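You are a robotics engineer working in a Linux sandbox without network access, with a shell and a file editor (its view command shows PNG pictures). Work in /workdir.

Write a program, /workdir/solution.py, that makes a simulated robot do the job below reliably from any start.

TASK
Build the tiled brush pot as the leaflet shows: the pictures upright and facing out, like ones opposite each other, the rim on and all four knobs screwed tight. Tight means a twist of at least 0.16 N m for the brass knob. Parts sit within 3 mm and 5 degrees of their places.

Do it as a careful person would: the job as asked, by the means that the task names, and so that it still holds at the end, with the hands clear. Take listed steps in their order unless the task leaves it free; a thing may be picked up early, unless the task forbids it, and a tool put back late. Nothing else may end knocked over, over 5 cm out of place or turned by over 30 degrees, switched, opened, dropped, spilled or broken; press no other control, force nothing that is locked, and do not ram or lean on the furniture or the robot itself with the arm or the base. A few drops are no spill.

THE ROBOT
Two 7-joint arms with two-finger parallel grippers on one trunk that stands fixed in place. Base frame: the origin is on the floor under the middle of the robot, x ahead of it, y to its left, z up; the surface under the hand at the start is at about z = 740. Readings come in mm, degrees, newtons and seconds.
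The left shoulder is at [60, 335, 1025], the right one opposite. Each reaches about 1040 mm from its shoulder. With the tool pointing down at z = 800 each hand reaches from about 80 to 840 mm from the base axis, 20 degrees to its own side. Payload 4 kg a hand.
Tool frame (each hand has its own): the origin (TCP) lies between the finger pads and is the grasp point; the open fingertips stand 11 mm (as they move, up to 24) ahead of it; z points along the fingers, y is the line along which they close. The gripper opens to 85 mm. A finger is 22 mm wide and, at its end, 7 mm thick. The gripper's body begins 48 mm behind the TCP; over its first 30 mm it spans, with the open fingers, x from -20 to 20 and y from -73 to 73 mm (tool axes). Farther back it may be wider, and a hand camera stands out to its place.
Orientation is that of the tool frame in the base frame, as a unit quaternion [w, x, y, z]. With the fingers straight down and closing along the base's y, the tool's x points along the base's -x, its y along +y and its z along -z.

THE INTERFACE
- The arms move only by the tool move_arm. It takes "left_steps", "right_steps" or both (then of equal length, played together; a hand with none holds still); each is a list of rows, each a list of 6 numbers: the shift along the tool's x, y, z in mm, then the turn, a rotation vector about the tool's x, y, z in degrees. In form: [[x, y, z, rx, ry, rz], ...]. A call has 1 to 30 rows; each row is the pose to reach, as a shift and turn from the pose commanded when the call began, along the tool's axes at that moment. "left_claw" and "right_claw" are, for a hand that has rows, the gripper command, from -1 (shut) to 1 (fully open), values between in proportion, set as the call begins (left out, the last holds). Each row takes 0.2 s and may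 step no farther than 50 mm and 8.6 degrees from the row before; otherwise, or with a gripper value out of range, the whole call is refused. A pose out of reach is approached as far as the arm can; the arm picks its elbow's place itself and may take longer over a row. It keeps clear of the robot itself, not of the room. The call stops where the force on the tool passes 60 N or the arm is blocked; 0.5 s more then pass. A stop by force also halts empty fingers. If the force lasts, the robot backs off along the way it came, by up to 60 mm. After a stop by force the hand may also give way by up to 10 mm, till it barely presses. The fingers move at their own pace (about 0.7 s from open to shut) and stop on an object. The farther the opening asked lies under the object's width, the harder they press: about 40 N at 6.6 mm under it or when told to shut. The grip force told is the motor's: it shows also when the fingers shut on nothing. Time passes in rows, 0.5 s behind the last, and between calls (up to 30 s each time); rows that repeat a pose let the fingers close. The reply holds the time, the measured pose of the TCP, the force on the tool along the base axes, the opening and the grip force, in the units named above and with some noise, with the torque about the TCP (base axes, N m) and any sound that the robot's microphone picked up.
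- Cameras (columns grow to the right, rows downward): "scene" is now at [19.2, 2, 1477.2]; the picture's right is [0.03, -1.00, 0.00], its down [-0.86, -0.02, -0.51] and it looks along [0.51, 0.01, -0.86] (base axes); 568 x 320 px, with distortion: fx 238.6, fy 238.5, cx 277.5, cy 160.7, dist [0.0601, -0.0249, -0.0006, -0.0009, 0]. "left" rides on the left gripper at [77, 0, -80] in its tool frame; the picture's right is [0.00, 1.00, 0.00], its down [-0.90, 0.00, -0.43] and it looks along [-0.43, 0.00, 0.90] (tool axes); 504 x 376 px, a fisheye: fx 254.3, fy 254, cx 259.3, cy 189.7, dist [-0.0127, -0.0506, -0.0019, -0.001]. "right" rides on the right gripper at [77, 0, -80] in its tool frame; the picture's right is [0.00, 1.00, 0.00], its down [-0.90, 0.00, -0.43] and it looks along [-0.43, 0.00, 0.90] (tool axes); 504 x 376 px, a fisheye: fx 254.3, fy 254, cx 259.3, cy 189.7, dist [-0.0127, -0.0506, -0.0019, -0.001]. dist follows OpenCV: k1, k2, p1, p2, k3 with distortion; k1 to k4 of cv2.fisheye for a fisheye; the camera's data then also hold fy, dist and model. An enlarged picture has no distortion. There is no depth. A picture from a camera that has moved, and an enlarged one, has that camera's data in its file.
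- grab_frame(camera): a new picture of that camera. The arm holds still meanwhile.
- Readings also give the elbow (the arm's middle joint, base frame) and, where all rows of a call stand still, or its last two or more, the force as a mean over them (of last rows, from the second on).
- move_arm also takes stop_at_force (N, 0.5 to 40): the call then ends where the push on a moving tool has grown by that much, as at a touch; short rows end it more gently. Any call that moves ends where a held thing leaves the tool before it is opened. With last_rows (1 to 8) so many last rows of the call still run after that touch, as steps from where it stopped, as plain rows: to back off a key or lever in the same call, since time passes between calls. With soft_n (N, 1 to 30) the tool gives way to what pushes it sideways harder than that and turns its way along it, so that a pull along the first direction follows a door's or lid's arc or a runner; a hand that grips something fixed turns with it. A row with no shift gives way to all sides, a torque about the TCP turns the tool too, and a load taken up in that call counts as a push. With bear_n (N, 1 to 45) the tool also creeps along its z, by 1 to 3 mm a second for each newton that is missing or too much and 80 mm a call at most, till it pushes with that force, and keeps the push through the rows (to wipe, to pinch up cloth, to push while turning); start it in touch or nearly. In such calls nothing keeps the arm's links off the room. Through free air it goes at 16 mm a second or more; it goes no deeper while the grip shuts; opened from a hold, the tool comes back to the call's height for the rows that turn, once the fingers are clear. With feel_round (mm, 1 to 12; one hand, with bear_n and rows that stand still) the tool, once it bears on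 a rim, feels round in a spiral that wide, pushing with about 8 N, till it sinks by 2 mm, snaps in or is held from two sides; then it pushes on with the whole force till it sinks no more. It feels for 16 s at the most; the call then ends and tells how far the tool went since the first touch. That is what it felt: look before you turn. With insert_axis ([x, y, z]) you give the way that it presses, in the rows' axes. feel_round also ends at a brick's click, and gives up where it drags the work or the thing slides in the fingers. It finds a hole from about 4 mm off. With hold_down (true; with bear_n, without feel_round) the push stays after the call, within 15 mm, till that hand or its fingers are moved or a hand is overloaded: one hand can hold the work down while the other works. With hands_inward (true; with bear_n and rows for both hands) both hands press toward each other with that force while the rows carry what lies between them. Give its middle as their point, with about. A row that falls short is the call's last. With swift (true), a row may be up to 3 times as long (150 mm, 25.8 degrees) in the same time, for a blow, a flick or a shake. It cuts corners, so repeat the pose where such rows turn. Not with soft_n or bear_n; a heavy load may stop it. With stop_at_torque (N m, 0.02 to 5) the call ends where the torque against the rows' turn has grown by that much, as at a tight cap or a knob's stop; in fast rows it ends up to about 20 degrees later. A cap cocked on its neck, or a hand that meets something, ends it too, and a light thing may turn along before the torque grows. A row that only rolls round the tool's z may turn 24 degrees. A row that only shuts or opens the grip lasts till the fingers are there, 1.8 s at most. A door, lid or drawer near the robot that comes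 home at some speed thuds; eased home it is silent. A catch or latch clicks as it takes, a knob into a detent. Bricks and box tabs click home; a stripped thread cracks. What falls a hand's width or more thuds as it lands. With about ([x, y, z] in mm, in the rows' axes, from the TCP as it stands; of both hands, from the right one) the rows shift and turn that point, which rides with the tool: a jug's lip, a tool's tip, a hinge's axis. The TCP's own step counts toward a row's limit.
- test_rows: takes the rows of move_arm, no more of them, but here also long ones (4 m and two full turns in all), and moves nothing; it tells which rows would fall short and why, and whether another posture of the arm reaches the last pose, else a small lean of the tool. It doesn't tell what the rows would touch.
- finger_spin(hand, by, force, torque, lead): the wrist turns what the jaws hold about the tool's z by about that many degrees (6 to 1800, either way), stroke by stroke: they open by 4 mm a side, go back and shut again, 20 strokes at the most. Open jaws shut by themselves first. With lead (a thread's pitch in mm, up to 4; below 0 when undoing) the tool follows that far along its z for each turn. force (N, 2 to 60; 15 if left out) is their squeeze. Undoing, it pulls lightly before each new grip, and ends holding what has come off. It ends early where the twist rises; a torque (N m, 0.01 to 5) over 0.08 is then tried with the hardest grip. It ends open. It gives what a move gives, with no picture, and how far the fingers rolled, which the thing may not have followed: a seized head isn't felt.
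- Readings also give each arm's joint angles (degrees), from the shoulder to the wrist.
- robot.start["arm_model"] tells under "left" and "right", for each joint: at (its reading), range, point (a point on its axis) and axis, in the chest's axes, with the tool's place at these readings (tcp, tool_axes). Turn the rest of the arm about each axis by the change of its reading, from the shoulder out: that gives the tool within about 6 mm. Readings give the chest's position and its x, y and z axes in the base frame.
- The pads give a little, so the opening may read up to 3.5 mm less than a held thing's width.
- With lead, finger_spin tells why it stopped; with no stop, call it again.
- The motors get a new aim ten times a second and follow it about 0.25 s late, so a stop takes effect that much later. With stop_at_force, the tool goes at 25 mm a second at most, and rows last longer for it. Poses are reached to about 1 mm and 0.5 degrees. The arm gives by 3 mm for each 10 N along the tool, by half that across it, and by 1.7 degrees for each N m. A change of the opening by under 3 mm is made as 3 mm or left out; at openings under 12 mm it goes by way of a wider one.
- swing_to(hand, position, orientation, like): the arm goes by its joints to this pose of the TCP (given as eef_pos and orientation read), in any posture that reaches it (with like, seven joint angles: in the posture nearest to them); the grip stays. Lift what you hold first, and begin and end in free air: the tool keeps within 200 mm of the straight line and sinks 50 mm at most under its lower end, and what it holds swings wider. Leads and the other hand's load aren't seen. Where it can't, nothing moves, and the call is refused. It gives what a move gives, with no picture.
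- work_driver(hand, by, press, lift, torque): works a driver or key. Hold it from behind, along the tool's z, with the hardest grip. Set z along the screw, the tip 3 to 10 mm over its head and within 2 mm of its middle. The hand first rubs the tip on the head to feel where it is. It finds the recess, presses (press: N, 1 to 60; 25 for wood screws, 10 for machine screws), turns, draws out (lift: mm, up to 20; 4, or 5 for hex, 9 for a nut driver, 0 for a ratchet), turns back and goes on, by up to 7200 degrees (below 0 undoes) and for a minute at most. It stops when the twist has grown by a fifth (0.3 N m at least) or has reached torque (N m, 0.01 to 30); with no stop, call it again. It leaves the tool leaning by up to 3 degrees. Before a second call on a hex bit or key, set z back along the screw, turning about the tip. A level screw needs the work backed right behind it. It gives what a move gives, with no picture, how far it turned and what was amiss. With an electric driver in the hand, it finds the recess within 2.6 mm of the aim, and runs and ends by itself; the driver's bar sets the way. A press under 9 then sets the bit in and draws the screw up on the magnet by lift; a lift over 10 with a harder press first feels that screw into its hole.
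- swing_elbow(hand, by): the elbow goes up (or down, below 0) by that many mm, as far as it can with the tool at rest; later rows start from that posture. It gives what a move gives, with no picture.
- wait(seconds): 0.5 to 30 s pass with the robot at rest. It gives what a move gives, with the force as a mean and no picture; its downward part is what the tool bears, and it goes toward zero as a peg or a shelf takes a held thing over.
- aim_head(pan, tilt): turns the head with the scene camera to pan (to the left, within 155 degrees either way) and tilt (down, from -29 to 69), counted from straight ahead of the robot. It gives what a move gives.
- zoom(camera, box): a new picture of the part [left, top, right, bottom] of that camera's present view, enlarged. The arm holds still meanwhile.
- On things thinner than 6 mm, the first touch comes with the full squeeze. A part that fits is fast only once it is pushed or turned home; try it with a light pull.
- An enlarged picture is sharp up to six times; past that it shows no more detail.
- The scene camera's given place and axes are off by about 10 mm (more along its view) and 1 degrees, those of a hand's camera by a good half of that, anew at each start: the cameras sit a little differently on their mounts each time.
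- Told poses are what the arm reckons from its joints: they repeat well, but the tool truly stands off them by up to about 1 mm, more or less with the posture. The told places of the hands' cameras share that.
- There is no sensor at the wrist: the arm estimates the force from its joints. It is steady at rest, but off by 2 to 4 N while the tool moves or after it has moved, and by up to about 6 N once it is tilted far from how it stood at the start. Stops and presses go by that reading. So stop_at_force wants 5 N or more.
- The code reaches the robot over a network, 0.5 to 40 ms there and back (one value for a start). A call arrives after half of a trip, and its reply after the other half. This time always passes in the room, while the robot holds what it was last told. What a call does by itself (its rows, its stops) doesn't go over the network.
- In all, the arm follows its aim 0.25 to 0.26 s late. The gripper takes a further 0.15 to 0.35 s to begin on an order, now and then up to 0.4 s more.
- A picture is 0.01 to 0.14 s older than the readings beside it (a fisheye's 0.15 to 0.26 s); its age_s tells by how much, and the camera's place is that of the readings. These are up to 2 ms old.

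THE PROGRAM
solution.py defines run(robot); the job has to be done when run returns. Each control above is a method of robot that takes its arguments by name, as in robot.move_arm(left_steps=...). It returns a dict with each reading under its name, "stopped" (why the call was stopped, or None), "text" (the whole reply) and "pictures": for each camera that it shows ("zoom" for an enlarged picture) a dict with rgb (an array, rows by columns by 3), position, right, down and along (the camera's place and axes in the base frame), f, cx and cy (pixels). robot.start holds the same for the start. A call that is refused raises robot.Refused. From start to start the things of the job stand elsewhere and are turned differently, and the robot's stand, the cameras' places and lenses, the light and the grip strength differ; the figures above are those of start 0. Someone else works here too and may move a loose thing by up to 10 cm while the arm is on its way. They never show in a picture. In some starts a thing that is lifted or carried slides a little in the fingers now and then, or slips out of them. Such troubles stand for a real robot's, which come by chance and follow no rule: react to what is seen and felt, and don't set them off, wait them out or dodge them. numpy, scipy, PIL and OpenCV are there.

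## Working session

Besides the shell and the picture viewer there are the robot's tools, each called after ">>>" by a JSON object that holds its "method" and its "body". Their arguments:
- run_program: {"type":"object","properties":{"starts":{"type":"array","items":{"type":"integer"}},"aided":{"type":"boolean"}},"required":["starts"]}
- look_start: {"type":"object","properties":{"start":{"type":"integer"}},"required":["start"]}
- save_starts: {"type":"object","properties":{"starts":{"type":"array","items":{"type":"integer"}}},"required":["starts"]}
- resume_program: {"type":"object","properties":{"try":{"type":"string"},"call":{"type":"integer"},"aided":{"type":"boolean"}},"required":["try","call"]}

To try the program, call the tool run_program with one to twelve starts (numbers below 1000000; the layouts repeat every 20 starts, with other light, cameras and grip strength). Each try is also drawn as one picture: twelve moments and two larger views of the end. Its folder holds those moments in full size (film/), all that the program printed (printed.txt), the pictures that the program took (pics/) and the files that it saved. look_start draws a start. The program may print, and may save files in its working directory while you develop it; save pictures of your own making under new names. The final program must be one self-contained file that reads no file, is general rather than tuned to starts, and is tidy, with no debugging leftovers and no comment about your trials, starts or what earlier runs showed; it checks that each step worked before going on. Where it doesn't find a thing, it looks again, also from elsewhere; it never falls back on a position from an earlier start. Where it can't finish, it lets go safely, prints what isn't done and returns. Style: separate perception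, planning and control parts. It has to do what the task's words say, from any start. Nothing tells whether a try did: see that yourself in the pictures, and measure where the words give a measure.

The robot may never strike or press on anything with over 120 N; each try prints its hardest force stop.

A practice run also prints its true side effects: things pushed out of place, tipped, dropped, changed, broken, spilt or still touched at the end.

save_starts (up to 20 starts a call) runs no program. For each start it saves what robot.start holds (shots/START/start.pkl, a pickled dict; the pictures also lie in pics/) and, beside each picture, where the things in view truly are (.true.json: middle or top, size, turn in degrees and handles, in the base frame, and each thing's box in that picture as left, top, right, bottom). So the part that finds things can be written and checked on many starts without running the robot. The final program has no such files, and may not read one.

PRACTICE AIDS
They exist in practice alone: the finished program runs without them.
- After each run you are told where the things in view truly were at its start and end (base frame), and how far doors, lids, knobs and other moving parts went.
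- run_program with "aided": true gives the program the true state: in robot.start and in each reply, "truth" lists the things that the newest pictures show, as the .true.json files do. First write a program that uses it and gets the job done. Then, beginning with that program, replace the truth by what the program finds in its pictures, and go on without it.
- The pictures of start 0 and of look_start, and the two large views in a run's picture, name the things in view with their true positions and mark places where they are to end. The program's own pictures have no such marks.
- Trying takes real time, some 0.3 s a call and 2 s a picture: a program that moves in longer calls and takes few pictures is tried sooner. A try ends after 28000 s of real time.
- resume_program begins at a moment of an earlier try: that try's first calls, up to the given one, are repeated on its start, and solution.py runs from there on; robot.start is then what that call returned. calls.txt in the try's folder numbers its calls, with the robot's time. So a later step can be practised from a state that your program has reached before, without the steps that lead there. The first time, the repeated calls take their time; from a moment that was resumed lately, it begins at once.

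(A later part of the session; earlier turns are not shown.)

```bash
cd /workdir && cat src/parts.py src/planning.py
```

```text
# ======================================================================================
# Parts: what the kit, its holders and the gripper look like
# ======================================================================================

PITCH = 45.0  # from the middle of the pot to a rod, along either axis
CORNERS = [(-PITCH, -PITCH), (PITCH, -PITCH), (PITCH, PITCH), (-PITCH, PITCH)]
PLATE_TOP = 16.4
SOCKET_FLOOR = 12.0
ROD_TIP = 139.0
POST_HEIGHT = 105.0
TILE_HEIGHT = 99.0
RIM_HEIGHT = 12.0
RIM_SEAT = SOCKET_FLOOR + POST_HEIGHT
KNOB_SINK = 4.0  # how far a knob drops over a rod before its thread takes
HOLDER_TOP = 12.0
HOLDER_PLACES = (-93.0, -31.0, 31.0, 93.0)


@dataclass
class Shape:
    """Points along a body's edges, to match with pictures, and boxes that fill the body."""
    points: np.ndarray
    tangents: np.ndarray
    faces: np.ndarray  # the normals on both sides of each point
    sharp: np.ndarray  # sharp edges show even where they are not on the outline
    boxes: np.ndarray  # lowest and highest corner of each box

    def skin(self):
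        return skin(self.boxes)

    @classmethod
    def build(cls, edges, boxes, spacing, fewest=1):
        rows = []
        for start, end, one, other, sharp in edges:
            start, end = np.array(start, float), np.array(end, float)
            count = max(fewest, round(np.linalg.norm(end - start) / spacing))
            for share in (np.arange(count) + 0.5) / count:
                rows.append((start + share * (end - start), unit(end - start), (one, other), sharp))
        return cls(*(np.array(column) for column in zip(*rows)), np.array(boxes, float))


@dataclass(eq=False)
class Part:
    kind: str
    pose: np.ndarray
    shape: Shape = None
    picture: str = None

    def __post_init__(self):
        self.shape = self.shape or SHAPES[self.kind]

    def at(self, new_pose):
        return Part(self.kind, new_pose, self.shape, self.picture)

    @property
    def corners(self):
        return transform(self.pose, box_corners(self.shape.boxes).reshape(-1, 3))

    @property
    def skin(self):
        return transform(self.pose, self.shape.skin)

    @property
    def middle(self):
        return (self.corners.min(0) + self.corners.max(0)) / 2


def box(half_x, half_y, bottom, top, x=0.0, y=0.0):
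    return [(x - half_x, y - half_y, bottom), (x + half_x, y + half_y, top)]


def box_corners(boxes):
    return np.array([list(itertools.product(*zip(*one))) for one in boxes])


def skin(boxes):
    """Points spread over the faces of boxes, more closely on small ones."""
    points = []
    for low, high in boxes:
        spacing = np.clip(np.min(high - low) / 2, 6, 24)
        lines = [np.linspace(a, b, int(np.ceil((b - a) / spacing)) + 1) for a, b in zip(low, high)]
        grid = np.array(list(itertools.product(*lines)))
        points.append(grid[np.any((grid == low) | (grid == high), axis=1)])
    return np.concatenate(points)


def rectangle(half_x, half_y, x=0.0, y=0.0):
    return np.array([(-half_x, -half_y), (half_x, -half_y), (half_x, half_y), (-half_x, half_y)]) + (x, y)


def polygon(radius, sides, x=0.0, y=0.0):
    angles = (np.arange(sides) + 0.5) * 2 * np.pi / sides
    return radius * np.c_[np.cos(angles), np.sin(angles)] + (x, y)


def prism_edges(outline, bottom, top):
    """Edges of an upright prism; the outline runs anticlockwise, or clockwise round a hole."""
    following = np.roll(outline, -1, 0)
    sides = unit(following - outline)
    outward = np.c_[sides[:, 1], -sides[:, 0], np.zeros(len(sides))]
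    edges = []
    for i, (a, b) in enumerate(zip(outline, following)):
        edges.append(((*a, top), (*b, top), outward[i], UP, True))
        edges.append(((*a, bottom), (*b, bottom), outward[i], -UP, True))
        bend = np.cross(outward[i - 1], outward[i])[2]
        if bend > 0:
            edges.append(((*a, bottom), (*a, top), outward[i - 1], outward[i], bend > 0.7))
    return edges


def hole_edges(outline, top):
    return [edge for edge in prism_edges(outline[::-1], top - 1, top) if edge[0][2] == top]


def lathe_edges(profile, sides, x=0.0, y=0.0):
    """Edges of a round body, from the radii and heights of its side; only its top ring is sharp."""
    rings = [np.c_[polygon(radius, sides, x, y), np.full(sides, z)] for radius, z in profile]
    normals = [unit(np.cross(np.roll(low, -1, 0) - low, high - low)) for low, high in zip(rings, rings[1:])]
    normals.append(np.tile(UP, (sides, 1)))
    edges = []
    for level, (low, high) in enumerate(zip(rings, rings[1:])):
        for i in range(sides):
            edges.append((low[i], high[i], normals[level][i - 1], normals[level][i], False))
            edges.append((high[i - 1], high[i], normals[level][i - 1], normals[level + 1][i - 1],
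                          high is rings[-1] and profile[-1][0] > 1))
    return edges


def base_shape():
    edges = prism_edges(rectangle(64.4, 64.4), 0, PLATE_TOP)
    boxes = [box(64.4, 64.4, 0, PLATE_TOP)]
    for x, y in CORNERS:
        edges += hole_edges(rectangle(12.65, 12.65, x, y), PLATE_TOP)
        edges += lathe_edges([(2.85, ROD_TIP - depth) for depth in range(11, 0, -2)] + [(2, ROD_TIP)], 20, x, y)
        boxes.append(box(2.1, 2.1, PLATE_TOP, ROD_TIP, x, y))
    return Shape.build(edges, boxes, 4.0)


def post_shape():
    """The grooves are in the +x and +y faces and widen at the top."""
    side, floor = 11.9, 7.0

    def outline(lip):
        return np.array([(-side, -side), (side, -side), (side, -lip), (floor, -lip), (floor, lip), (side, lip),
                         (side, side), (lip, side), (lip, floor), (-lip, floor), (-lip, side), (-side, side)])

    edges = [edge for edge in prism_edges(outline(4.4), 0, POST_HEIGHT) if edge[0][2] == 0]
    edges += [edge for edge in prism_edges(outline(5.4), 0, POST_HEIGHT) if edge[0][2] > 0]
    edges += hole_edges(polygon(3.7, 12), POST_HEIGHT)
    boxes = [[(x0, y0, 0), (x1, y1, POST_HEIGHT)] for x0, y0, x1, y1 in
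             [(-side, -side, floor, floor), (-side, -side, side, -5), (-side, -side, -5, side), (5, 5, side, side)]]
    return Shape.build(edges, boxes, 4.0, fewest=3)


def notch_shape():
    """The outline of the +x groove in the top of a post."""
    outline = [(11, -5.4), (7, -5.4), (7, 5.4), (11, 5.4)]
    edges = [((*a, POST_HEIGHT), (*b, POST_HEIGHT), UP, UP, True) for a, b in zip(outline, outline[1:])]
    return Shape.build(edges, np.zeros((0, 2, 3)), 0.7)


def post_ends_shape():
    """The lips of the grooves at both ends of a post, which tell its top from its foot."""
    edges = []
    for side, (z, inward, lip) in itertools.product((-1, 1), ((0, 1, 4.4), (POST_HEIGHT, -1, 5.5))):
        wall = (0, -side, 0)
        edges.append(((11.9, side * lip, z), (11.9, side * (lip + 4.4) / 2, z + 2 * inward), (1, 0, 0), wall, True))
        edges.append(((7.6, side * lip, z), (11.9, side * lip, z), -inward * UP, wall, True))
    edges += [(*(np.take(vector, (1, 0, 2)) for vector in edge[:4]), True) for edge in edges]
    return Shape.build(edges, post_shape().boxes, 0.4)


def tile_shape():
    """The picture is on the -y face."""
    edges = prism_edges(rectangle(37.25, 3.45), 0.2, TILE_HEIGHT - 0.5)
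    return Shape.build(edges, [box(37.25, 3.45, 0, TILE_HEIGHT - 0.5)], 5.0, fewest=12)


def rim_shape():
    edges = prism_edges(rectangle(60, 60), 0, RIM_HEIGHT) + prism_edges(rectangle(35, 35)[::-1], 0, RIM_HEIGHT)
    for x, y in CORNERS:
        edges += hole_edges(polygon(3.8, 12, x, y), RIM_HEIGHT)
    boxes = [box(60, 12.5, 0, RIM_HEIGHT, y=side) for side in (-47.5, 47.5)]
    boxes += [box(12.5, 60, 0, RIM_HEIGHT, x=side) for side in (-47.5, 47.5)]
    return Shape.build(edges, boxes, 4.0)


def knob_shape():
    """A narrow foot, a twelve-sided collar and a dome."""
    dome = [(10.3, 13.3), (8.5, 16.4), (6.35, 17.9), (3.2, 19.0), (0.3, 19.4)]
    edges = prism_edges(polygon(11.0, 12), 4.15, 13.3) + lathe_edges(dome, 24)
    underside = prism_edges(polygon(7.0, 24), 0, 4.15) + prism_edges(polygon(3.3, 16)[::-1], 0, 1)
    edges += [edge for edge in underside if edge[0][2] == 0]
    boxes = [box(10, 4.3, 4.2, 13.3), box(4.3, 10, 4.2, 13.3), box(7.4, 7.4, 4.2, 14), box(5, 5, 0, 17), box(3, 3, 0, 18.5)]
    return Shape.build(edges, boxes, 1.2)


def plain_shape(half_x, half_y, height, spacing):
    return Shape.build(prism_edges(rectangle(half_x, half_y), 0, height), [box(half_x, half_y, 0, height)], spacing, 2)


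def holder_shape(half_width, fixture):
    edges = prism_edges(rectangle(half_width, 125), 0, HOLDER_TOP)
    boxes = [box(half_width, 125, 0, HOLDER_TOP)] + [box(*fixture, y=y) for y in HOLDER_PLACES]
    return Shape.build(edges, boxes, 5.0)


def leaflet_shape():
    """A tent card that rises at 60 degrees from a foot line along y."""
    levels = np.arange(0, 280, 20)
    return block_shape([box(160 - z / 1.75, 212, z, z + 20, x=157) for z in levels])


def block_shape(boxes):
    """A body that only hides things or stands in the way."""
    return Shape(np.zeros((0, 3)), np.zeros((0, 3)), np.zeros((0, 2, 3)), np.zeros(0, bool), np.array(boxes, float))


SHAPES = {
    'base': base_shape(), 'post': post_shape(), 'tile': tile_shape(), 'rim': rim_shape(), 'knob': knob_shape(),
    'stand': holder_shape(35, (3, 3, HOLDER_TOP, 34)), 'rack': holder_shape(47.5, (30, 10, HOLDER_TOP, 38)),
    'leaflet': leaflet_shape(), 'notch': notch_shape(), 'post ends': post_ends_shape(),
}


def seats(kind, place):
    """The poses, in the frame of the pot's base, in which a part fills one of the four places."""
    quarter = upright(0, 0, 0, 90 * place)
    if kind == 'post':
        return [quarter @ upright(-PITCH, -PITCH, SOCKET_FLOOR)]
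    if kind == 'tile':
        return [quarter @ upright(0, -PITCH, PLATE_TOP)]
    if kind == 'rim':
        return [upright(0, 0, RIM_SEAT, yaw) for yaw in range(0, 360, 90)]
    return [quarter @ upright(-PITCH, -PITCH, ROD_TIP - KNOB_SINK, yaw) for yaw in range(0, 360, 30)]


def seat_of(part, base):
    """The place in the pot that a part fills and its seat there, or None."""
    for place in range(4):
        for seat in seats(part.kind, place):
            distance, angle = difference(base.pose @ seat, part.pose)
            if distance < 3.0 and (tilt_of(part.pose) < 10 if part.kind == 'knob' else angle < 5):
                return place, seat
    return None


def fingertip_reach(opening):
    """How far the fingertips stand ahead of the TCP; each finger swings on a link."""
    return float(np.sqrt(57.5 ** 2 - (opening / 2 - 5.7) ** 2) - 33.2)


@functools.lru_cache(maxsize=None)
def gripper_shape(opening):
    """Fingers, knuckles, body, cameras and wrist, in the tool frame."""
    tip, half = fingertip_reach(opening), opening / 2
    boxes = [box(19, 72, -92, -48), box(39, 42, -150, -92), box(13, 17, -123, -84, x=-40),
             box(30, 18, -130, -76, x=70), box(22, 40, -168, -140, x=58), box(46, 46, -350, -150)]
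    for side in (-1, 1):
        boxes.append(box(11, 3.75, tip - 38, tip, y=side * (half + 3.75)))
        boxes.append(box(13, 5, tip - 38, tip - 12, y=side * (half + 12)))
        boxes.append(box(19, 16, -48, tip - 38, y=side * (half + 17)))
    return block_shape(boxes)


class Solids:
    """The boxes of several parts, in the base frame."""

    def __init__(self, parts):
        rows = [(part.pose[:3, :3], transform(part.pose, one.mean(0)), (one[1] - one[0]) / 2)
                for part in parts for one in part.shape.boxes]
        self.axes = np.reshape([row[0] for row in rows], (-1, 3, 3))
        self.middles, self.halves = (np.reshape([row[k] for row in rows], (-1, 3)) for k in (1, 2))
        self.extents = np.einsum('nij,nj->ni', np.abs(self.axes), self.halves)

    def near(self, points, distance):
        low, high = points.min(0) - distance, points.max(0) + distance
        return np.all((self.middles - self.extents < high) & (self.middles + self.extents > low), axis=1)

    def clearance(self, points, enough=35.0):
        """From the points to the nearest box; below zero inside one."""
        near = self.near(points, enough)
        if not near.any():
            return enough
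        points = points[points[:, 2] < (self.middles + self.extents)[near, 2].max() + enough]
        outside = np.abs((points - self.middles[near, None]) @ self.axes[near]) - self.halves[near, None]
        distances = np.linalg.norm(np.maximum(outside, 0), axis=2) + np.minimum(outside.max(2), 0)
        return min(enough, float(distances.min()))

    def hide(self, points, eye, margin):
        """Whether a box, grown by the margin, lies between each point and the eye."""
        near = self.near(np.r_[points, [eye]], 1.0)
        start = (points - self.middles[near, None]) @ self.axes[near]
        ray = (eye - points) @ self.axes[near]
        ray[np.abs(ray) < 1e-9] = 1e-9
        halves = self.halves[near, None] + margin
        one, other = (-halves - start) / ray, (halves - start) / ray
        enter, leave = np.minimum(one, other).max(2), np.maximum(one, other).min(2)
        return ((enter < leave) & (leave > 0) & (leave < 1)).any(0)


# ======================================================================================
# Planning, 1: reach, routes, viewpoints and grasps
# ======================================================================================

SIDES = {'left': 1.0, 'right': -1.0}
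WRIST_BACK = 309.5  # from the TCP back to the wrist
UPPER_ARM, FOREARM = 420.8, 314.3
FULL_STRETCH = 726.0  # from shoulder to wrist, a little short of the straight arm
NEAREST_WRIST = 215.0
FULL_BEND = 112.0
CRUISE_Z = 1085.0  # the hand is over everything on the table here
STROKE = 270.0  # of the wrist, in screwing


@dataclass
class Handling:
    """How a kind of part is gripped and put in; heights in millimetres."""
    width: float
    opening: float
    look_from: float  # over the grasp
    lift: float  # that frees it from its holder
    slide: float  # that it can make in the fingers without falling out
    entry: float  # over its seat, where it first meets the pot
    hover: float  # over its seat, where it is well above the rods


HANDLING = {
    'post': Handling(24.0, 46, 52, 35, 30, ROD_TIP - SOCKET_FLOOR, ROD_TIP - SOCKET_FLOOR + 11),
    'tile': Handling(7.0, 30, 54, 40, 29, SOCKET_FLOOR + POST_HEIGHT - PLATE_TOP, ROD_TIP - PLATE_TOP + 11),
    'rim': Handling(25.0, 48, 70, 25, 8, ROD_TIP - RIM_SEAT, ROD_TIP - RIM_SEAT + 15),
    'knob': Handling(21.2, 38, 55, 20, 8, KNOB_SINK, KNOB_SINK + 22),
}


def shoulder(hand):
    return np.array([60.0, SIDES[hand] * 335.0, 1025.0])


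def wrist_offset(hand, tool):
    return tool[:3, 3] - WRIST_BACK * tool[:3, 2] - shoulder(hand)


def winding(hand, tool):
    """How far the last joint is turned from its one end, near 0, towards its other, near 340."""
    return (SIDES[hand] * (tool_yaw(tool) - bearing(wrist_offset(hand, tool))) + 10) % 360 - 10


def wound_yaw(hand, tool, wound):
    """The tool's yaw, counted on through full turns, at about that winding."""
    rough = bearing(wrist_offset(hand, tool)) + SIDES[hand] * wound
    return rough + wrap(tool_yaw(tool) - rough)


def wrist_bend(hand, tool):
    """The angle between the forearm and the tool, with the elbow up."""
    offset = wrist_offset(hand, tool)
    stretch, level = np.linalg.norm(offset), np.linalg.norm(offset[:2])
    droop = np.arccos(np.clip((FOREARM ** 2 + stretch ** 2 - UPPER_ARM ** 2) / (2 * FOREARM * stretch), -1, 1))
    slope = np.arctan2(offset[2], level) - droop
    return np.degrees(np.arccos(np.clip(np.r_[np.cos(slope) * offset[:2] / level, np.sin(slope)] @ tool[:3, 2], -1, 1)))


def strain(hand, tool):
    """How awkward a pose is for an arm: 0 is easy, infinite is out of reach."""
    offset = wrist_offset(hand, tool)
    stretch, level = np.linalg.norm(offset), np.linalg.norm(offset[:2])
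    wound = winding(hand, tool)
    if stretch > FULL_STRETCH or level < NEAREST_WRIST or not 10 < wound < 335:
        return np.inf
    bend = wrist_bend(hand, tool)
    if bend > FULL_BEND:
        return np.inf
    excess = [(stretch - 670) / 25, (300 - level) / 50, (abs(wound - 175) - 120) / 25, (bend - 100) / 10, (25 - bend) / 15]
    return float(np.sum(np.maximum(excess, 0) ** 2))


def within_reach(hand, tool, stretch=FULL_STRETCH):
    """The pose, tipped outwards and shifted level towards or away from the shoulder as far as is needed."""
    excess = wrist_bend(hand, tool) - FULL_BEND - 1
    if excess > 0:
        tool = pose(tool[:3, 3], turn(excess * unit(np.cross(wrist_offset(hand, tool), UP))) @ tool[:3, :3])
    offset = wrist_offset(hand, tool)
    level = np.linalg.norm(offset[:2])
    wanted = np.clip(level, NEAREST_WRIST, np.sqrt(stretch ** 2 - offset[2] ** 2))
    return shifted(tool, np.r_[offset[:2] * (wanted / level - 1), 0])


def line(start, start_yaw, goal, goal_yaw, spacing=4.0):
    """Closely spaced poses after the start, up to the goal."""
    leans = [turn_vector(turn([0, 0, -yaw]) @ tool[:3, :3] @ POINT_DOWN)
             for tool, yaw in ((start, start_yaw), (goal, goal_yaw))]
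    shift, swing = goal[:3, 3] - start[:3, 3], goal_yaw - start_yaw
    count = int(max(1, np.ceil(np.linalg.norm(shift) / spacing), np.ceil(np.hypot(swing, np.linalg.norm(leans[1] - leans[0])))))
    return [pose(start[:3, 3] + share * shift,
                 turn([0, 0, start_yaw + share * swing]) @ turn(leans[0] + share * (leans[1] - leans[0])) @ POINT_DOWN)
            for share in np.arange(1, count + 1) / count]


def rows_along(path, step, swing):
    """Poses on a closely spaced path that lie a step or a swing apart, with shorter steps at both ends."""
    moves = [inverse(one) @ other for one, other in zip(path, path[1:])]
    lengths = np.cumsum([0] + [max(np.linalg.norm(move[:3, 3]) / step, np.linalg.norm(turn_vector(move)) / swing)
                               for move in moves])
    count = int(np.ceil(lengths[-1])) if lengths[-1] > 1 else 0
    return [path[i] for i in np.searchsorted(lengths, (np.arange(count) + 0.5) * lengths[-1] / max(count, 1))] + path[-1:]


def room(tool, body, solids):
    """The gap between the things on the table and points that ride with the tool."""
    return solids.clearance(transform(tool, body))


def route(hand, start, start_yaw, goal, body, solids, margin):
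    """Stretches of poses that take the tool up as far as is needed, across, and down to the goal."""
    def gap_at(tool):
        return min(room(tool, body, solids), transform(tool, body)[:, 2].min() - TABLE_Z)

    def is_clear(tool, wanted):
        places = transform(tool, body[::20])[:, :2]
        return gap_at(tool) >= min(wanted, *(gap - 1 + 0.2 * np.abs(places - end).max() for end, gap in ends))

    goal_yaw = wound_yaw(hand, goal, winding(hand, goal))
    ends = [(transform(tool, body[::20])[:, :2], gap_at(tool)) for tool in (start, goal)]
    for wanted, height in itertools.product((margin, 8, 2), max(start[2, 3], goal[2, 3]) + np.arange(0, 300, 15)):
        stops = [(start, start_yaw), (goal, goal_yaw)]
        stops[1:1] = [(at_height(tool, height), yaw) for tool, yaw in stops if height - tool[2, 3] > 10]
        stretches = [[within_reach(hand, tool, FULL_STRETCH + 3) for tool in line(*one, *other)]
                     for one, other in zip(stops, stops[1:])]
        if all(is_clear(tool, wanted) for stretch in stretches for tool in stretch[::3]):
            return stretches
    return None


def ranked(options, further_cost):
    """Goes through the possible ones of (cost, option) pairs, the best first.

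    The further cost of an option is worked out only when it may matter.
    """
    queue = [(cost, True, i, option) for i, (cost, option) in enumerate(options)]
    heapq.heapify(queue)
    while queue and np.isfinite(queue[0][0]):
        cost, unfinished, i, option = heapq.heappop(queue)
        if unfinished:
            heapq.heappush(queue, (cost + further_cost(option), False, i, option))
        else:
            yield cost, option


def cheapest(options, further_cost):
    return next(ranked(options, further_cost), (np.inf, None))


def rest_pose(hand):
    return tool_pose((420, SIDES[hand] * 540, CRUISE_Z), SIDES[hand] * 70)


def survey_poses(hand, attempt):
    """High poses from which a hand's camera covers its half of the table; they differ from attempt to attempt."""
    aside = turn(UP * 100 * attempt) @ (45 * bool(attempt), 0, 0)
    places = [aside + (x, SIDES[hand] * y, CRUISE_Z) for x, y in ((450, 380), (620, 330), (600, 60), (440, 60))]
    return [within_reach(hand, tool_pose(place, bearing(place - shoulder(hand)) + SIDES[hand] * 20)) for place in places]


def circling_poses(hand, base):
    """Poses from which the camera sees the pot's base from all round."""
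    above = transform(base.pose, UP * 205)
    poses = []
    for wound, lean, ahead in ((20, 0, -15), (100, 0, 25), (180, 20, 25), (260, 0, -5), (325, -10, 25)):
        tool = tool_pose(above, bearing(above - shoulder(hand)) + SIDES[hand] * wound, lean)
        poses.append(within_reach(hand, at_height(tool @ pose((ahead, 0, 0)), above[2]), 712))
    return poses


def glancing_poses(hand, point):
    """Poses over a point and round about it, from which the camera sees what is near."""
    middle = np.r_[point[:2], max(point[2] + 30, 1000)]
    return [within_reach(hand, tool_pose(middle + turn([0, 0, yaw]) @ (40, 0, 0), yaw), 712)
            for yaw in bearing(middle - shoulder(hand)) + SIDES[hand] * np.array([50, 130, 210, 290])]


def viewpoint(arms, eye, targets, busy_hand, others=()):
    """The arm and the pose that best show the targets from about the eye, and the cost."""
    options = []
    for arm, yaw, lean in itertools.product(arms, range(0, 360, 15), (0, 15, -15)):
        tool = tool_pose((0, 0, 0), yaw, lean)
        wanted = shifted(tool, eye - (tool @ arm.lens.mount)[:3, 3])
        tool = within_reach(arm.hand, wanted, 700)
        cost = strain(arm.hand, tool) + abs(lean) / 30 + flat_distance(tool, wanted) / 30 + (arm.hand != busy_hand)
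        options.append((cost, (arm, tool)))
    solids = Solids(others)
    blocked = np.mean(solids.hide(targets, eye, 0.0)) if others else 0.0

    def further_cost(option):
        arm, tool = option
        if room(tool, arm.body, solids) < 15:
            return np.inf
        return 20 * np.mean(~arm.lens.sees(tool, targets, arm.occluders(tool)))

    cost, best = cheapest(options, further_cost)
    return cost + 10 * blocked, best


def close_viewpoints(arms, part, busy_hand, others):
    """Three arms and poses that show a part from different sides."""
    headings = range(0, 360, 40)
    eyes = [np.r_[part.middle[:2], max(1020, part.corners[:, 2].max() + 160)] + turn(UP * heading) @ (110, 0, 0)
            for heading in headings]
    choices = [viewpoint(arms, eye, part.skin[::3], busy_hand, others) for eye in eyes]

    def cost(trio):
        apart = min(abs(wrap(headings[a] - headings[b])) for a, b in itertools.combinations(trio, 2))
        return sum(choices[i][0] for i in trio) + (120 - apart) / 12

    best = [choices[i][1] for i in min(itertools.combinations(range(len(eyes)), 3), key=cost) if choices[i][1]]
    return sorted(best, key=lambda option: (option[0].hand != busy_hand, winding(option[0].hand, option[1])))


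def sighting_pose(arm, hover, base):
    """A pose from which the nearest rods' tips show past the gripper and its load, even if that has slid down."""
    hover = raised(hover, 0.7 * HANDLING[arm.load.kind].slide)
    tips = transform(base.pose, [(x, y, ROD_TIP) for x, y in CORNERS])
    needed = 1 + 2 * (np.linalg.norm((tips - arm.carried(hover)[0].middle)[:, :2], axis=1) < 55)
    back = -unit(hover[:3, 0] * (1, 1, 0))
    distances = (0,) if arm.load.kind == 'knob' else (0, 20, 40, 60)
    options = [within_reach(arm.hand, shifted(hover, back * distance), 722) for distance in distances]
    return max(options, key=lambda tool: needed @ arm.lens.sees(tool, tips, arm.occluders(tool)))


def grasps(part):
    """(Cost, tool pose in the part's frame) for the ways to grip an upright part."""
    tip = fingertip_reach(HANDLING[part.kind].width)
    result = []
    for lean in (0, 15, 30, -15):
        low_corner = pose((5 * np.sign(lean), 0, -tip))
        height = 1.5 + 6 * abs(np.sin(np.radians(lean)))
        if part.kind == 'post':
            tools = [tool_pose((0, 0, POST_HEIGHT - 11), yaw, lean) for yaw in range(0, 360, 90)]
        elif part.kind == 'tile':
            tools = [tool_pose((0, 0, TILE_HEIGHT - 7), yaw, lean) for yaw in (0, 180)]
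        elif part.kind == 'rim':
            tools = [upright(0, 0, 0, side) @ tool_pose((0, 47.5, height), yaw, lean) @ low_corner
                     for side in range(0, 360, 90) for yaw in (0, 180)]
        else:
            tools = [tool_pose((0, 0, height), yaw, lean) @ low_corner for yaw in range(0, 360, 30)]
        result += [(abs(lean) / 10 + (lean < 0), tool) for tool in tools]
    return result


@dataclass
class Transfer:
    hand: str
    part: Part
    grasp: np.ndarray
    place: int
    seat: np.ndarray


def crowding(tool, kind, height, solids):
    """How tight it is for the open gripper at a pose and on its way down there."""
    body = gripper_shape(HANDLING[kind].opening).skin
    gap = min(room(raised(tool, up), body, solids) for up in np.linspace(0, height, 4))
    return np.inf if gap < 4 else (max(0, 20 - gap) / 7) ** 2


def plan_transfer(parts, place, base, others, busy_hand, whim):
    """The easiest way to bring one of the parts to a place in the pot, and its cost."""
    kind = parts[0].kind
    handling = HANDLING[kind]
    options = []
    for part, hand in itertools.product(parts, SIDES):
        for cost, grasp in grasps(part):
            pick = part.pose @ grasp
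            cost += whim() + (hand != busy_hand) + strain(hand, raised(pick, handling.look_from)) + 0.2 * strain(hand, pick)
            for seat in seats(kind, place) if np.isfinite(cost) else ():
                put = base.pose @ seat @ grasp
                swing = abs(winding(hand, put) - winding(hand, pick)) / 300
                options.append((cost + swing + strain(hand, raised(put, handling.hover)) + 0.2 * strain(hand, put),
                                Transfer(hand, part, grasp, place, seat)))
    solids = {part: Solids([other for other in others if other is not part]) for part in parts}
    at_pick = {}

    def further_cost(transfer):
        part, grasp = transfer.part, transfer.grasp
        key = (part, grasp.tobytes())
        if key not in at_pick:
            at_pick[key] = crowding(part.pose @ grasp, kind, handling.look_from, solids[part])
        if np.isinf(at_pick[key]):
            return np.inf
        return at_pick[key] + 0.3 * crowding(base.pose @ transfer.seat @ grasp, kind, handling.hover, solids[part])

    return cheapest(options, further_cost)


def groove_entry(hand, tile, seat):
    """Tool poses that lead a tilted tile into its grooves, one corner after the other.

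    The first corner is held over its groove, dipped in and pushed to the groove's end; then the tile is set upright.
    """
    def poses(side):
        corner = pose((side * SIZES['tile'][0] / 2, 0, 0))
        return [seat @ pose((side * along, 0, HANDLING['tile'].entry - depth)) @ corner
                @ pose(rotation=turn([0, side * tilt, 0])) @ inverse(corner) @ inverse(tile.pose)
                for along, depth, tilt in ((-2.5, -3, 7), (-2.5, 4.5, 7), (2.5, 4.5, 7), (2.5, 4.5, 0), (2.5, 12, 0))]

    return min(poses(1), poses(-1), key=lambda tools: strain(hand, tools[0]))


def centred_in_fingers(held, grasp):
    """A part's pose in the tool frame once the fingers have drawn it to their middle."""
    return shifted(held, (0, -(held @ grasp)[1, 3], 0))


def screwing_poses(hand, knob):
    """The tool's poses at the start and end of a long tightening stroke on a knob that sits on a rod."""
    tool = knob.pose @ tool_pose((0, 0, 2.5 + fingertip_reach(HANDLING['knob'].width)), 0)
    middle = bearing(wrist_offset(hand, tool)) + SIDES[hand] * 172
    middle += wrap(yaw_of(knob.pose) - middle - STROKE / 2, 30)
    return [tool_pose(tool[:3, 3], middle + side * STROKE / 2) for side in (1, -1)]


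def plan_screwing(arms, knob, busy_hand):
    """The arm that best reaches a knob on the pot, and its stroke."""
    strokes = [(arm, screwing_poses(arm.hand, knob)) for arm in arms]
    return min(strokes, key=lambda option: (option[0].hand != busy_hand)
               + strain(option[0].hand, raised(option[1][0], HANDLING['knob'].look_from)))
```

```bash
cd /workdir && cat src/edges.py src/survey.py
```

```text
# ======================================================================================
# Perception, 1: matching a part's edges with pictures
# ======================================================================================

# How far a part may be from where it is expected: along x, y, z, then about x, y, z
ON_TABLE = (6.0, 6.0, 0.7, 0.1, 0.1, 4.0)
UNMOVED = (2.0, 2.0, 0.7, 0.1, 0.1, 1.0)
IN_HOLDER = (4.0, 4.0, 1.0, 1.0, 1.0, 4.0)
IN_FINGERS = (1.2, 1.0, 3.0, 0.5, 0.7, 0.7)
SLIPPED = (3.0, 1.0, 7.0, 2.0, 3.0, 1.5)
ON_ROD = (1.5, 1.5, 2.0, 2.0, 2.0, 4.0)
ANY_WAY = (6.0, 6.0, 5.0, 1.0, 1.0, 3.0)

# Brightness and two colour differences; wood and table often differ only in colour
CONTRASTS = np.array([[0.3, 0.5, 0.2], [0.8, 0.0, -0.8], [0.4, -0.8, 0.4]])


@dataclass(eq=False)
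class View:
    """An undistorted picture from a hand's camera."""
    image: np.ndarray
    camera: np.ndarray
    focal: float
    centre: np.ndarray
    hand: list  # the gripper and its load

    @property
    def eye(self):
        return self.camera[:3, 3]

    def project(self, points):
        """Pixel positions, and whether they are in the picture."""
        local = transform(inverse(self.camera), points)
        pixels = self.focal * local[..., :2] / np.maximum(local[..., 2:], 1.0) + self.centre
        size = np.array(self.image.shape[1::-1])
        return pixels, (local[..., 2] > 1) & np.all((pixels > 1) & (pixels < size - 2), axis=-1)

    def sample(self, points, layer=None):
        """Values of the picture, or of a layer of the same size, at a two-dimensional array of points."""
        pixels = self.project(points)[0].astype(np.float32)
        return cv2.remap(self.image if layer is None else layer, pixels[..., 0], pixels[..., 1],
                         cv2.INTER_LINEAR, borderMode=cv2.BORDER_REPLICATE)

    def shows(self, points, others=()):
        return self.project(points)[1] & ~Solids([*self.hand, *others]).hide(points, self.eye, 0.5)


class Lens:
    """A hand's fisheye camera: where it sits on the tool and what it can see."""

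    def __init__(self, picture, tool):
        self.mount = inverse(tool) @ self.told_pose(picture)
        self.error = np.eye(4)
        self.focal, self.centre = picture['f'], np.array([picture['cx'], picture['cy']])
        self.distortion = np.array(picture['dist'])
        self.size = np.array(picture['rgb'].shape[1::-1])

    @staticmethod
    def told_pose(picture):
        axes = np.column_stack([picture[name] for name in ('right', 'down', 'along')])
        return pose(picture['position'], Rotation.from_matrix(axes).as_matrix())

    def pixels(self, tool, points):
        local = transform(inverse(tool @ self.mount @ self.error), points)
        radius = np.linalg.norm(local[:, :2], axis=1, keepdims=True)
        angle = np.minimum(np.arctan2(radius, local[:, 2:]), 1.2)
        angle = angle * (1 + angle ** (2 * np.arange(1, 5)) @ self.distortion[:4, None])
        return self.centre + self.focal * angle * unit(local[:, :2])

    def sees(self, tool, points, others):
        pixels = self.pixels(tool, points)
        inside = np.all((pixels > 5) & (pixels < self.size - 5) & (np.abs(pixels - self.centre) < 190), axis=1)
        return inside & ~Solids(others).hide(points, (tool @ self.mount @ self.error)[:3, 3], 0.5)

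    def box_around(self, tool, points, margin):
        """The piece of the picture that holds the points, with a margin in millimetres."""
        around = (points[:, None] + margin * np.r_[np.eye(3), -np.eye(3)]).reshape(-1, 3)
        pixels = np.clip(self.pixels(tool, around), np.maximum(self.centre - 190, 0), np.minimum(self.centre + 190, self.size))
        half = min(max(42, np.ptp(pixels, axis=0).max() / 2), self.size.min() / 2)
        middle = np.clip((pixels.min(0) + pixels.max(0)) / 2, half, self.size - half)
        return [int(value) for value in np.r_[middle - half, middle + half]]

    def view(self, picture, hand):
        return View(picture['rgb'].astype(np.float32), self.told_pose(picture) @ self.error, picture['f'],
                    np.array([picture['cx'], picture['cy']]), hand)


@dataclass
class Edges:
    """Visible edge points, and the contrast met at a row of offsets across each of them."""
    points: np.ndarray
    normals: np.ndarray
    grain: np.ndarray  # millimetres per pixel
    offsets: np.ndarray
    contrast: np.ndarray

    @property
    def tolerance(self):
        return np.hypot(0.25, 0.8 * self.grain)

    def slopes(self, frame):
        """How far each point moves across its edge for each small shift and turn of the frame."""
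        points, normals = transform(inverse(frame), self.points), self.normals @ frame[:3, :3]
        return np.c_[normals, np.radians(np.cross(points, normals))]

    def nearest(self, expected, spread):
        """Offset and contrast of the best edge near the expected offset."""
        c = self.contrast
        peaks = (c[:, 1:-1] >= c[:, :-2]) & (c[:, 1:-1] > c[:, 2:])
        nearness = np.exp(-0.5 * ((self.offsets[1:-1] - expected[:, None]) / spread[:, None]) ** 2)
        best = np.argmax(peaks * c[:, 1:-1] * nearness, axis=1) + 1
        rows = np.arange(len(c))
        before, at, after = (c[rows, best + k] for k in (-1, 0, 1))
        between = np.clip(0.5 * (before - after) / np.minimum(before - 2 * at + after, -1e-6), -0.5, 0.5)
        return self.offsets[best] + between * (self.offsets[1] - self.offsets[0]), at * peaks[rows, best - 1]

    def support(self, expected):
        """How much more contrast lies at the expected offsets than a little beside them."""
        agreement = []
        for aside in (0.0, -2.5, 2.5):
            aim = expected + aside * self.tolerance
            offsets, contrast = self.nearest(aim, self.tolerance)
            agreement.append(np.mean(contrast * np.exp(-0.5 * ((offsets - aim) / (0.8 * self.tolerance)) ** 2)))
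        return float(agreement[0] - np.mean(agreement[1:]))


@dataclass
class Match:
    motion: np.ndarray  # takes the parts from where they were expected to where they are
    support: float  # how clearly the pictures show their edges there, from about 0 to 1
    count: int

    @property
    def found(self):
        return self.support > 0.25


def visible_edges(parts, view, others):
    points = np.concatenate([transform(part.pose, part.shape.points) for part in parts])
    tangents = np.concatenate([part.shape.tangents @ part.pose[:3, :3].T for part in parts])
    faces = np.concatenate([part.shape.faces @ part.pose[:3, :3].T for part in parts])
    sharp = np.concatenate([part.shape.sharp for part in parts])
    sight = unit(view.eye - points)
    facing = np.einsum('nkj,nj->nk', faces, sight) > 0
    normals = np.cross(tangents, sight)
    keep = np.where(sharp, facing.any(1), facing[:, 0] != facing[:, 1]) & (np.linalg.norm(normals, axis=1) > 0.15)
    keep[keep] = view.shows(points[keep], others) & ~Solids(parts).hide(points[keep], view.eye, -0.4)
    return points[keep], unit(normals[keep]), np.cross(sight, unit(normals))[keep]


def read_edges(parts, views, others, reach):
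    offsets = np.linspace(-reach, reach, 81)
    step = offsets[1] - offsets[0]
    rows = []
    for view in views:
        points, normals, tangents = visible_edges(parts, view, others)
        if len(points) == 0:
            continue
        grain = transform(inverse(view.camera), points)[:, 2] / view.focal
        across = points[:, None] + offsets[:, None] * normals[:, None]
        colours = np.mean([view.sample(across + (k * grain[:, None] * tangents)[:, None]) for k in (-2, 0, 2)], axis=0)
        blur = max(0.8, np.median(grain) / step, 0.1 / step)
        change = ndimage.gaussian_filter1d(colours @ CONTRASTS.T, blur, axis=1, order=1, mode='nearest')
        level = ndimage.gaussian_filter1d(colours.mean(2), 6 * blur, axis=1, mode='nearest')
        strength = np.linalg.norm(change, axis=2) * blur / (level + 25)
        strength = np.maximum(strength - 0.7 * ndimage.gaussian_filter1d(strength, 4 * blur, axis=1, mode='nearest'), 0)
        rows.append((points, normals, grain, strength / (strength + 0.02)))
    if not rows:
        return None
    points, normals, grain, contrast = (np.concatenate(column) for column in zip(*rows))
    return Edges(points, normals, grain, offsets, contrast)


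def search_motion(edges, frame, slack, so_far, scales):
    """The motion, within the slack, that lays the edges on the most contrast; searched ever more finely."""
    random = np.random.default_rng(0)
    chosen = random.permutation(len(edges.points))[:400]
    slopes, contrast = edges.slopes(frame)[chosen], edges.contrast[chosen]
    step = edges.offsets[1] - edges.offsets[0]
    best = np.zeros((1, 6))
    for scale in scales:
        spread = np.linalg.inv(6 * slopes.T @ slopes / len(slopes) / scale ** 2 + np.diag(slack ** -2))
        tries = best[random.integers(len(best), size=2000)] + random.multivariate_normal(np.zeros(6), spread, 2000)
        tries = np.r_[best, tries]
        smooth = ndimage.gaussian_filter1d(contrast, max(0.7, min(1.5, 0.25 * scale) / step), axis=1, mode='constant')
        smooth = np.pad(smooth, ((0, 0), (1, 1)))
        columns = np.clip(np.rint((tries @ slopes.T - edges.offsets[0]) / step).astype(int) + 1, 0, smooth.shape[1] - 1)
        likelihood = np.exp(-0.01 * np.sum(((so_far + tries) / slack) ** 2, axis=1))
        best = tries[np.argsort(-smooth[np.arange(len(slopes)), columns].mean(1) * likelihood)[:30]]
    return best[0]


def refine_motion(edges, frame, slack, so_far):
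    """A robust least-squares step onto the nearest edges, and how well it lands on them."""
    slopes, tolerance = edges.slopes(frame), edges.tolerance
    motion = np.zeros(6)
    for spread in (1.5, 1.0, 1.0):
        offsets, contrast = edges.nearest(slopes @ motion, 1.5 * spread * tolerance)
        misfit = (offsets - slopes @ motion) / tolerance
        weights = contrast / (1 + (misfit / spread) ** 2) ** 2 / tolerance ** 2 * min(1.0, 100 / len(offsets))
        motion = np.linalg.solve(slopes.T @ (weights[:, None] * slopes) + np.diag(slack ** -2),
                                 slopes.T @ (weights * offsets) - so_far / slack ** 2)
    return motion, edges.support(slopes @ motion)


def support(parts, views, others):
    """How clearly the views show the parts' edges just where they are."""
    edges = read_edges(parts, views, others, 3.5)
    return edges.support(np.zeros(len(edges.points))) if edges else 0.0


def match(parts, views, slack, others=(), frame=None):
    """Move the parts as one body, about the frame, till their edges lie on those in the views."""
    slack = np.array(slack, float)
    frame = pose(parts[0].middle, parts[0].pose[:3, :3]) if frame is None else frame
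    step, clearness, edges = np.zeros(6), 0.0, None
    for reach, scales in ((2.5 * slack[:3].max() + 2, (30, 3, 1.5, 0.8)), (3.5, (1.2, 0.8, 0.5, 0.25)), (3.5, None)):
        moved = frame @ pose(step[:3], turn(step[3:]))
        edges = read_edges([part.at(moved @ inverse(frame) @ part.pose) for part in parts], views, others, reach)
        if edges is None or len(edges.points) < 15:
            return Match(np.eye(4), 0.0, 0)
        pivot = pose(moved[:3, 3], frame[:3, :3])
        if scales:
            step = step + search_motion(edges, pivot, slack, step, scales)
        else:
            change, clearness = refine_motion(edges, pivot, slack, step)
            step = step + change
    return Match(frame @ pose(step[:3], turn(step[3:])) @ inverse(frame), clearness, len(edges.points))


def clearest(matches):
    """The first of the matches, unless a later one is clearly better."""
    best = None
    for seen in matches:
        if best is None or seen.support > best.support + 0.06:
            best = seen
    return best


def match_near_first(parts, views, slacks, others=(), frame=None):
    return clearest(match(parts, views, slack, others, frame) for slack in slacks)


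def match_held(guesses, view, tool):
    """The motion from the first guess to where the view shows a held part, which may be near any of the guesses."""
    def near(guess, slack):
        seen = match([guess], [view], slack, frame=tool)
        return replace(seen, motion=seen.motion @ guess.pose @ inverse(guesses[0].pose))

    others = [near(guess, SLIPPED) for guess in guesses]
    return clearest([near(guesses[0], IN_FINGERS), max(others, key=lambda seen: seen.support)])


def camera_error(views, poses):
    """How a camera really sits against its told place, from the poses that it saw of the pot's base."""
    centre = pose(UP * ROD_TIP / 2)

    def misfit(guess):
        error, base = pose(guess[:3], turn(guess[3:6])), upright(*guess[6:]) @ centre
        rows = [guess[:3] / 6, guess[3:6] / 1.0, [(guess[8] - TABLE_Z) / 0.3]]
        for view, seen in zip(views, poses):
            off = inverse(base) @ view.camera @ error @ inverse(view.camera) @ seen @ centre
            rows += [off[:3, 3] / 0.5, turn_vector(off) / 0.15]
        return np.concatenate(rows)

    start = np.r_[np.zeros(6), poses[0][:2, 3], TABLE_Z, yaw_of(poses[0])]
    result = least_squares(misfit, start, loss='soft_l1')
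    return pose(result.x[:3], turn(result.x[3:6])), upright(*result.x[6:]), float(np.sqrt(np.mean(result.fun ** 2)))


def calibration(views, base, others):
    """A camera's error and the true pose of the base, from views all round it; None if they do not agree.

    What the first views tell of the error helps to find the base in the others.
    """
    error, misfit, poses = np.eye(4), np.inf, {}
    for view in views + views:
        corrected = replace(view, camera=view.camera @ error)
        seen = match([base], [corrected], ANY_WAY, others)
        poses.pop(view, None)
        if seen.found:
            poses[view] = view.camera @ inverse(corrected.camera) @ seen.motion @ base.pose
            error, base_pose, misfit = camera_error(list(poses), list(poses.values()))
            base = base.at(base_pose)
    return (error, base.pose) if len(poses) >= len(views) - 1 and misfit < 1.5 else None


# ======================================================================================
# Perception, 2: finding things on the table
# ======================================================================================

CELL = 2.0
MAP_X, MAP_Y = np.meshgrid(np.arange(200, 940, CELL), np.arange(-700, 700, CELL), indexing='ij')

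# A footprint: its half sizes, those of its window, and the turn after which it looks the same
FOOTPRINTS = {
    'base': ((64, 64), None, 90), 'rim': ((60, 60), (35, 35), 90), 'knob': ((7, 7), None, 1),
    'stand': ((35, 125), None, 180), 'rack': ((47.5, 125), None, 180),
}


class TableMap:
    """The table from above. Only what several views agree on is kept, so tall things do not smear."""

    def __init__(self, views, others=()):
        cells = np.dstack([MAP_X, MAP_Y, np.full(MAP_X.shape, TABLE_Z + 8)])
        warmth, light = zip(*(self.layers(view, cells, others) for view in views))
        self.warmth = self.agreed(warmth)
        self.wood = np.clip((self.warmth - 0.15) / 0.2, 0, 1)
        self.paper = np.clip((self.agreed(light) - 0.1) / 0.2, 0, 1)

    @staticmethod
    def layers(view, cells, others):
        """How much redder and how much lighter than the bare table each cell looks."""
        coarse = cells[::5, ::5]
        shown = view.shows(coarse.reshape(-1, 3), others).reshape(coarse.shape[:2])
        shown = ndimage.binary_erosion(shown, border_value=1).repeat(5, 0).repeat(5, 1)
        colour = np.log(view.sample(cells) + 4)
        warmth, light = colour[..., 0] - colour[..., 2], colour.mean(2)
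        middle = shown & (MAP_X > 340) & (MAP_X < 700) & (np.abs(MAP_Y) < 480)
        if not middle.any():
            return np.full(shown.shape, np.inf), np.full(shown.shape, np.inf)
        warmth -= np.percentile(warmth[middle], 35)
        light -= np.median(light[middle & (np.abs(warmth) < 0.08)])
        return np.where(shown, warmth, np.inf), np.where(shown, light, np.inf)

    @staticmethod
    def agreed(layers):
        """The lower quartile over the views that show a cell."""
        rank = np.isfinite(layers).sum(0) // 4
        values = np.take_along_axis(np.sort(layers, axis=0), rank[None], axis=0)[0]
        return np.where(np.isfinite(values), values, 0).astype(np.float32)

    @staticmethod
    def best_place(layer, pattern, size, yaws):
        """Where a pattern, a function that says what is inside and outside it, fits the layer best."""
        steps = np.arange(-size, size + 1, CELL)
        x, y = np.meshgrid(steps, steps, indexing='ij')
        best = (-np.inf, None)
        for yaw in yaws:
            cos, sin = np.cos(np.radians(yaw)), np.sin(np.radians(yaw))
            inside, outside = pattern(cos * x + sin * y, cos * y - sin * x)
            kernel = (inside / inside.sum() - outside / outside.sum()).astype(np.float32)
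            scores = cv2.filter2D(layer, -1, kernel, borderType=cv2.BORDER_CONSTANT)
            cell = np.unravel_index(np.argmax(scores), scores.shape)
            if scores[cell] > best[0]:
                best = (scores[cell], upright(MAP_X[cell], MAP_Y[cell], TABLE_Z, yaw))
        return best

    def take(self, kind):
        """The best wood-coloured footprint of this kind, if there is one; it is then rubbed out."""
        (half_x, half_y), window, period = FOOTPRINTS[kind]
        gap = 9 if kind == 'knob' else 2

        def pattern(x, y):
            beyond = np.maximum(np.abs(x) - half_x, np.abs(y) - half_y)
            hollow = (np.abs(x) < window[0]) & (np.abs(y) < window[1]) if window else np.zeros(x.shape, bool)
            return (beyond < 0) & ~hollow, ((beyond > gap) & (beyond < gap + 10)) | hollow

        size = 2 * round(np.hypot(half_x + gap + 10, half_y + gap + 10) / 2)
        score, place = self.best_place(self.wood, pattern, size, np.arange(0, period, 3))
        return self.rub_out(Part(kind, place), 5) if score > 0.55 else None

    def take_knobs(self, count):
        knobs = []
        for _ in range(count + 4):
            knob = self.take('knob')
            if knob is None or len(knobs) == count:
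                break
            if self.warmth[np.hypot(MAP_X - knob.pose[0, 3], MAP_Y - knob.pose[1, 3]) < 8].mean() > 0.5:
                knobs.append(knob)
        return knobs

    def take_leaflet(self):
        """The tent card, by the long bright foot that it turns to the robot."""
        def pattern(x, y):
            span = np.abs(y) < 210
            beside = (np.abs(y) > 214) & (np.abs(y) < 240) & (x > 0) & (x < 30)
            return span & (x > 0) & (x < 30), (span & (x < -4) & (x > -24)) | beside

        score, place = self.best_place(np.maximum(self.paper, self.wood), pattern, 244, np.arange(-30, 31, 2))
        return self.rub_out(Part('leaflet', place), 8) if score > 0.5 else None

    def without(self, parts):
        for part in parts:
            self.rub_out(part, 5)
        return self

    def rub_out(self, part, margin):
        low, high = part.shape.boxes[:, 0].min(0) - margin, part.shape.boxes[:, 1].max(0) + margin
        cells = transform(inverse(part.pose), np.dstack([MAP_X, MAP_Y, np.full(MAP_X.shape, TABLE_Z + 8)]))
        covered = np.all((cells > low) & (cells < high), axis=2)
        self.wood[covered] = self.paper[covered] = 0
        return part


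def picture_on(tile, views, others):
    """Which picture the views show on the tile's -y face: a red fish, a blue flower or none."""
    x, z = np.meshgrid(np.linspace(-26, 26, 27), np.linspace(48, 84, 19))
    points = transform(tile.pose, np.dstack([x, np.full(x.shape, -3.6), z]))
    colours = []
    for view in views:
        if unit(view.eye - tile.middle) @ tile.pose[:3, 1] < -0.12:
            colours.append(view.sample(points).reshape(-1, 3)[view.shows(points.reshape(-1, 3), others)])
    if sum(map(len, colours)) < 200:
        return None
    colours = np.log(np.concatenate(colours) + 4)
    red, green, blue = (colours - np.median(colours - colours.mean(1, keepdims=True), axis=0)).T
    fish, flower = np.mean(red - green > 0.22), np.mean(blue - red > 0.22)
    if max(fish, flower) < 0.08:
        return None
    return 'fish' if fish > flower else 'flower'


def turned_to_grooves(post, views, others):
    """The post's pose, turned by quarters so that its grooves lie where the views show notches in its top."""
    sides = [post.pose @ upright(0, 0, 0, yaw) for yaw in range(0, 360, 90)]
    notched = np.array([support([Part('post', side, SHAPES['notch'])], views, others) for side in sides])
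    return sides[np.argmax(notched + np.roll(notched, -1))]


def locate(part, view, others, slacks=None):
    """The pose of an upright part near where it is expected, or None."""
    slacks = slacks or ((UNMOVED, ON_TABLE) if part.kind in ('rim', 'knob') else (IN_HOLDER,))
    slack = slacks[-1]
    seen = match_near_first([part], [view], slacks, others)
    part = part.at(seen.motion @ part.pose)
    turns = {'post': lambda: [turned_to_grooves(part, [view], others)],
             'knob': lambda: [part.pose @ upright(0, 0, 0, yaw) for yaw in (0, -10, 10)]}.get(part.kind, lambda: [part.pose])
    seen, start = max(((match([part.at(start)], [view], (1, 1, *slack[2:]), others), start) for start in turns()),
                      key=lambda pair: pair[0].support)
    return seen.motion @ start if seen.found else None


def identify(expected, view, others):
    """The post or tile that stands at a place in a holder, or None; a tile counts only if its picture shows."""
    found = locate(expected, view, others)
    if found is None:
        return None
    if expected.kind == 'post':
        return expected.at(found)
    for tile in (expected.at(found), expected.at(found @ upright(0, 0, 0, 180))):
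        tile.picture = picture_on(tile, [view], others)
        if tile.picture:
            return tile
    return None
```

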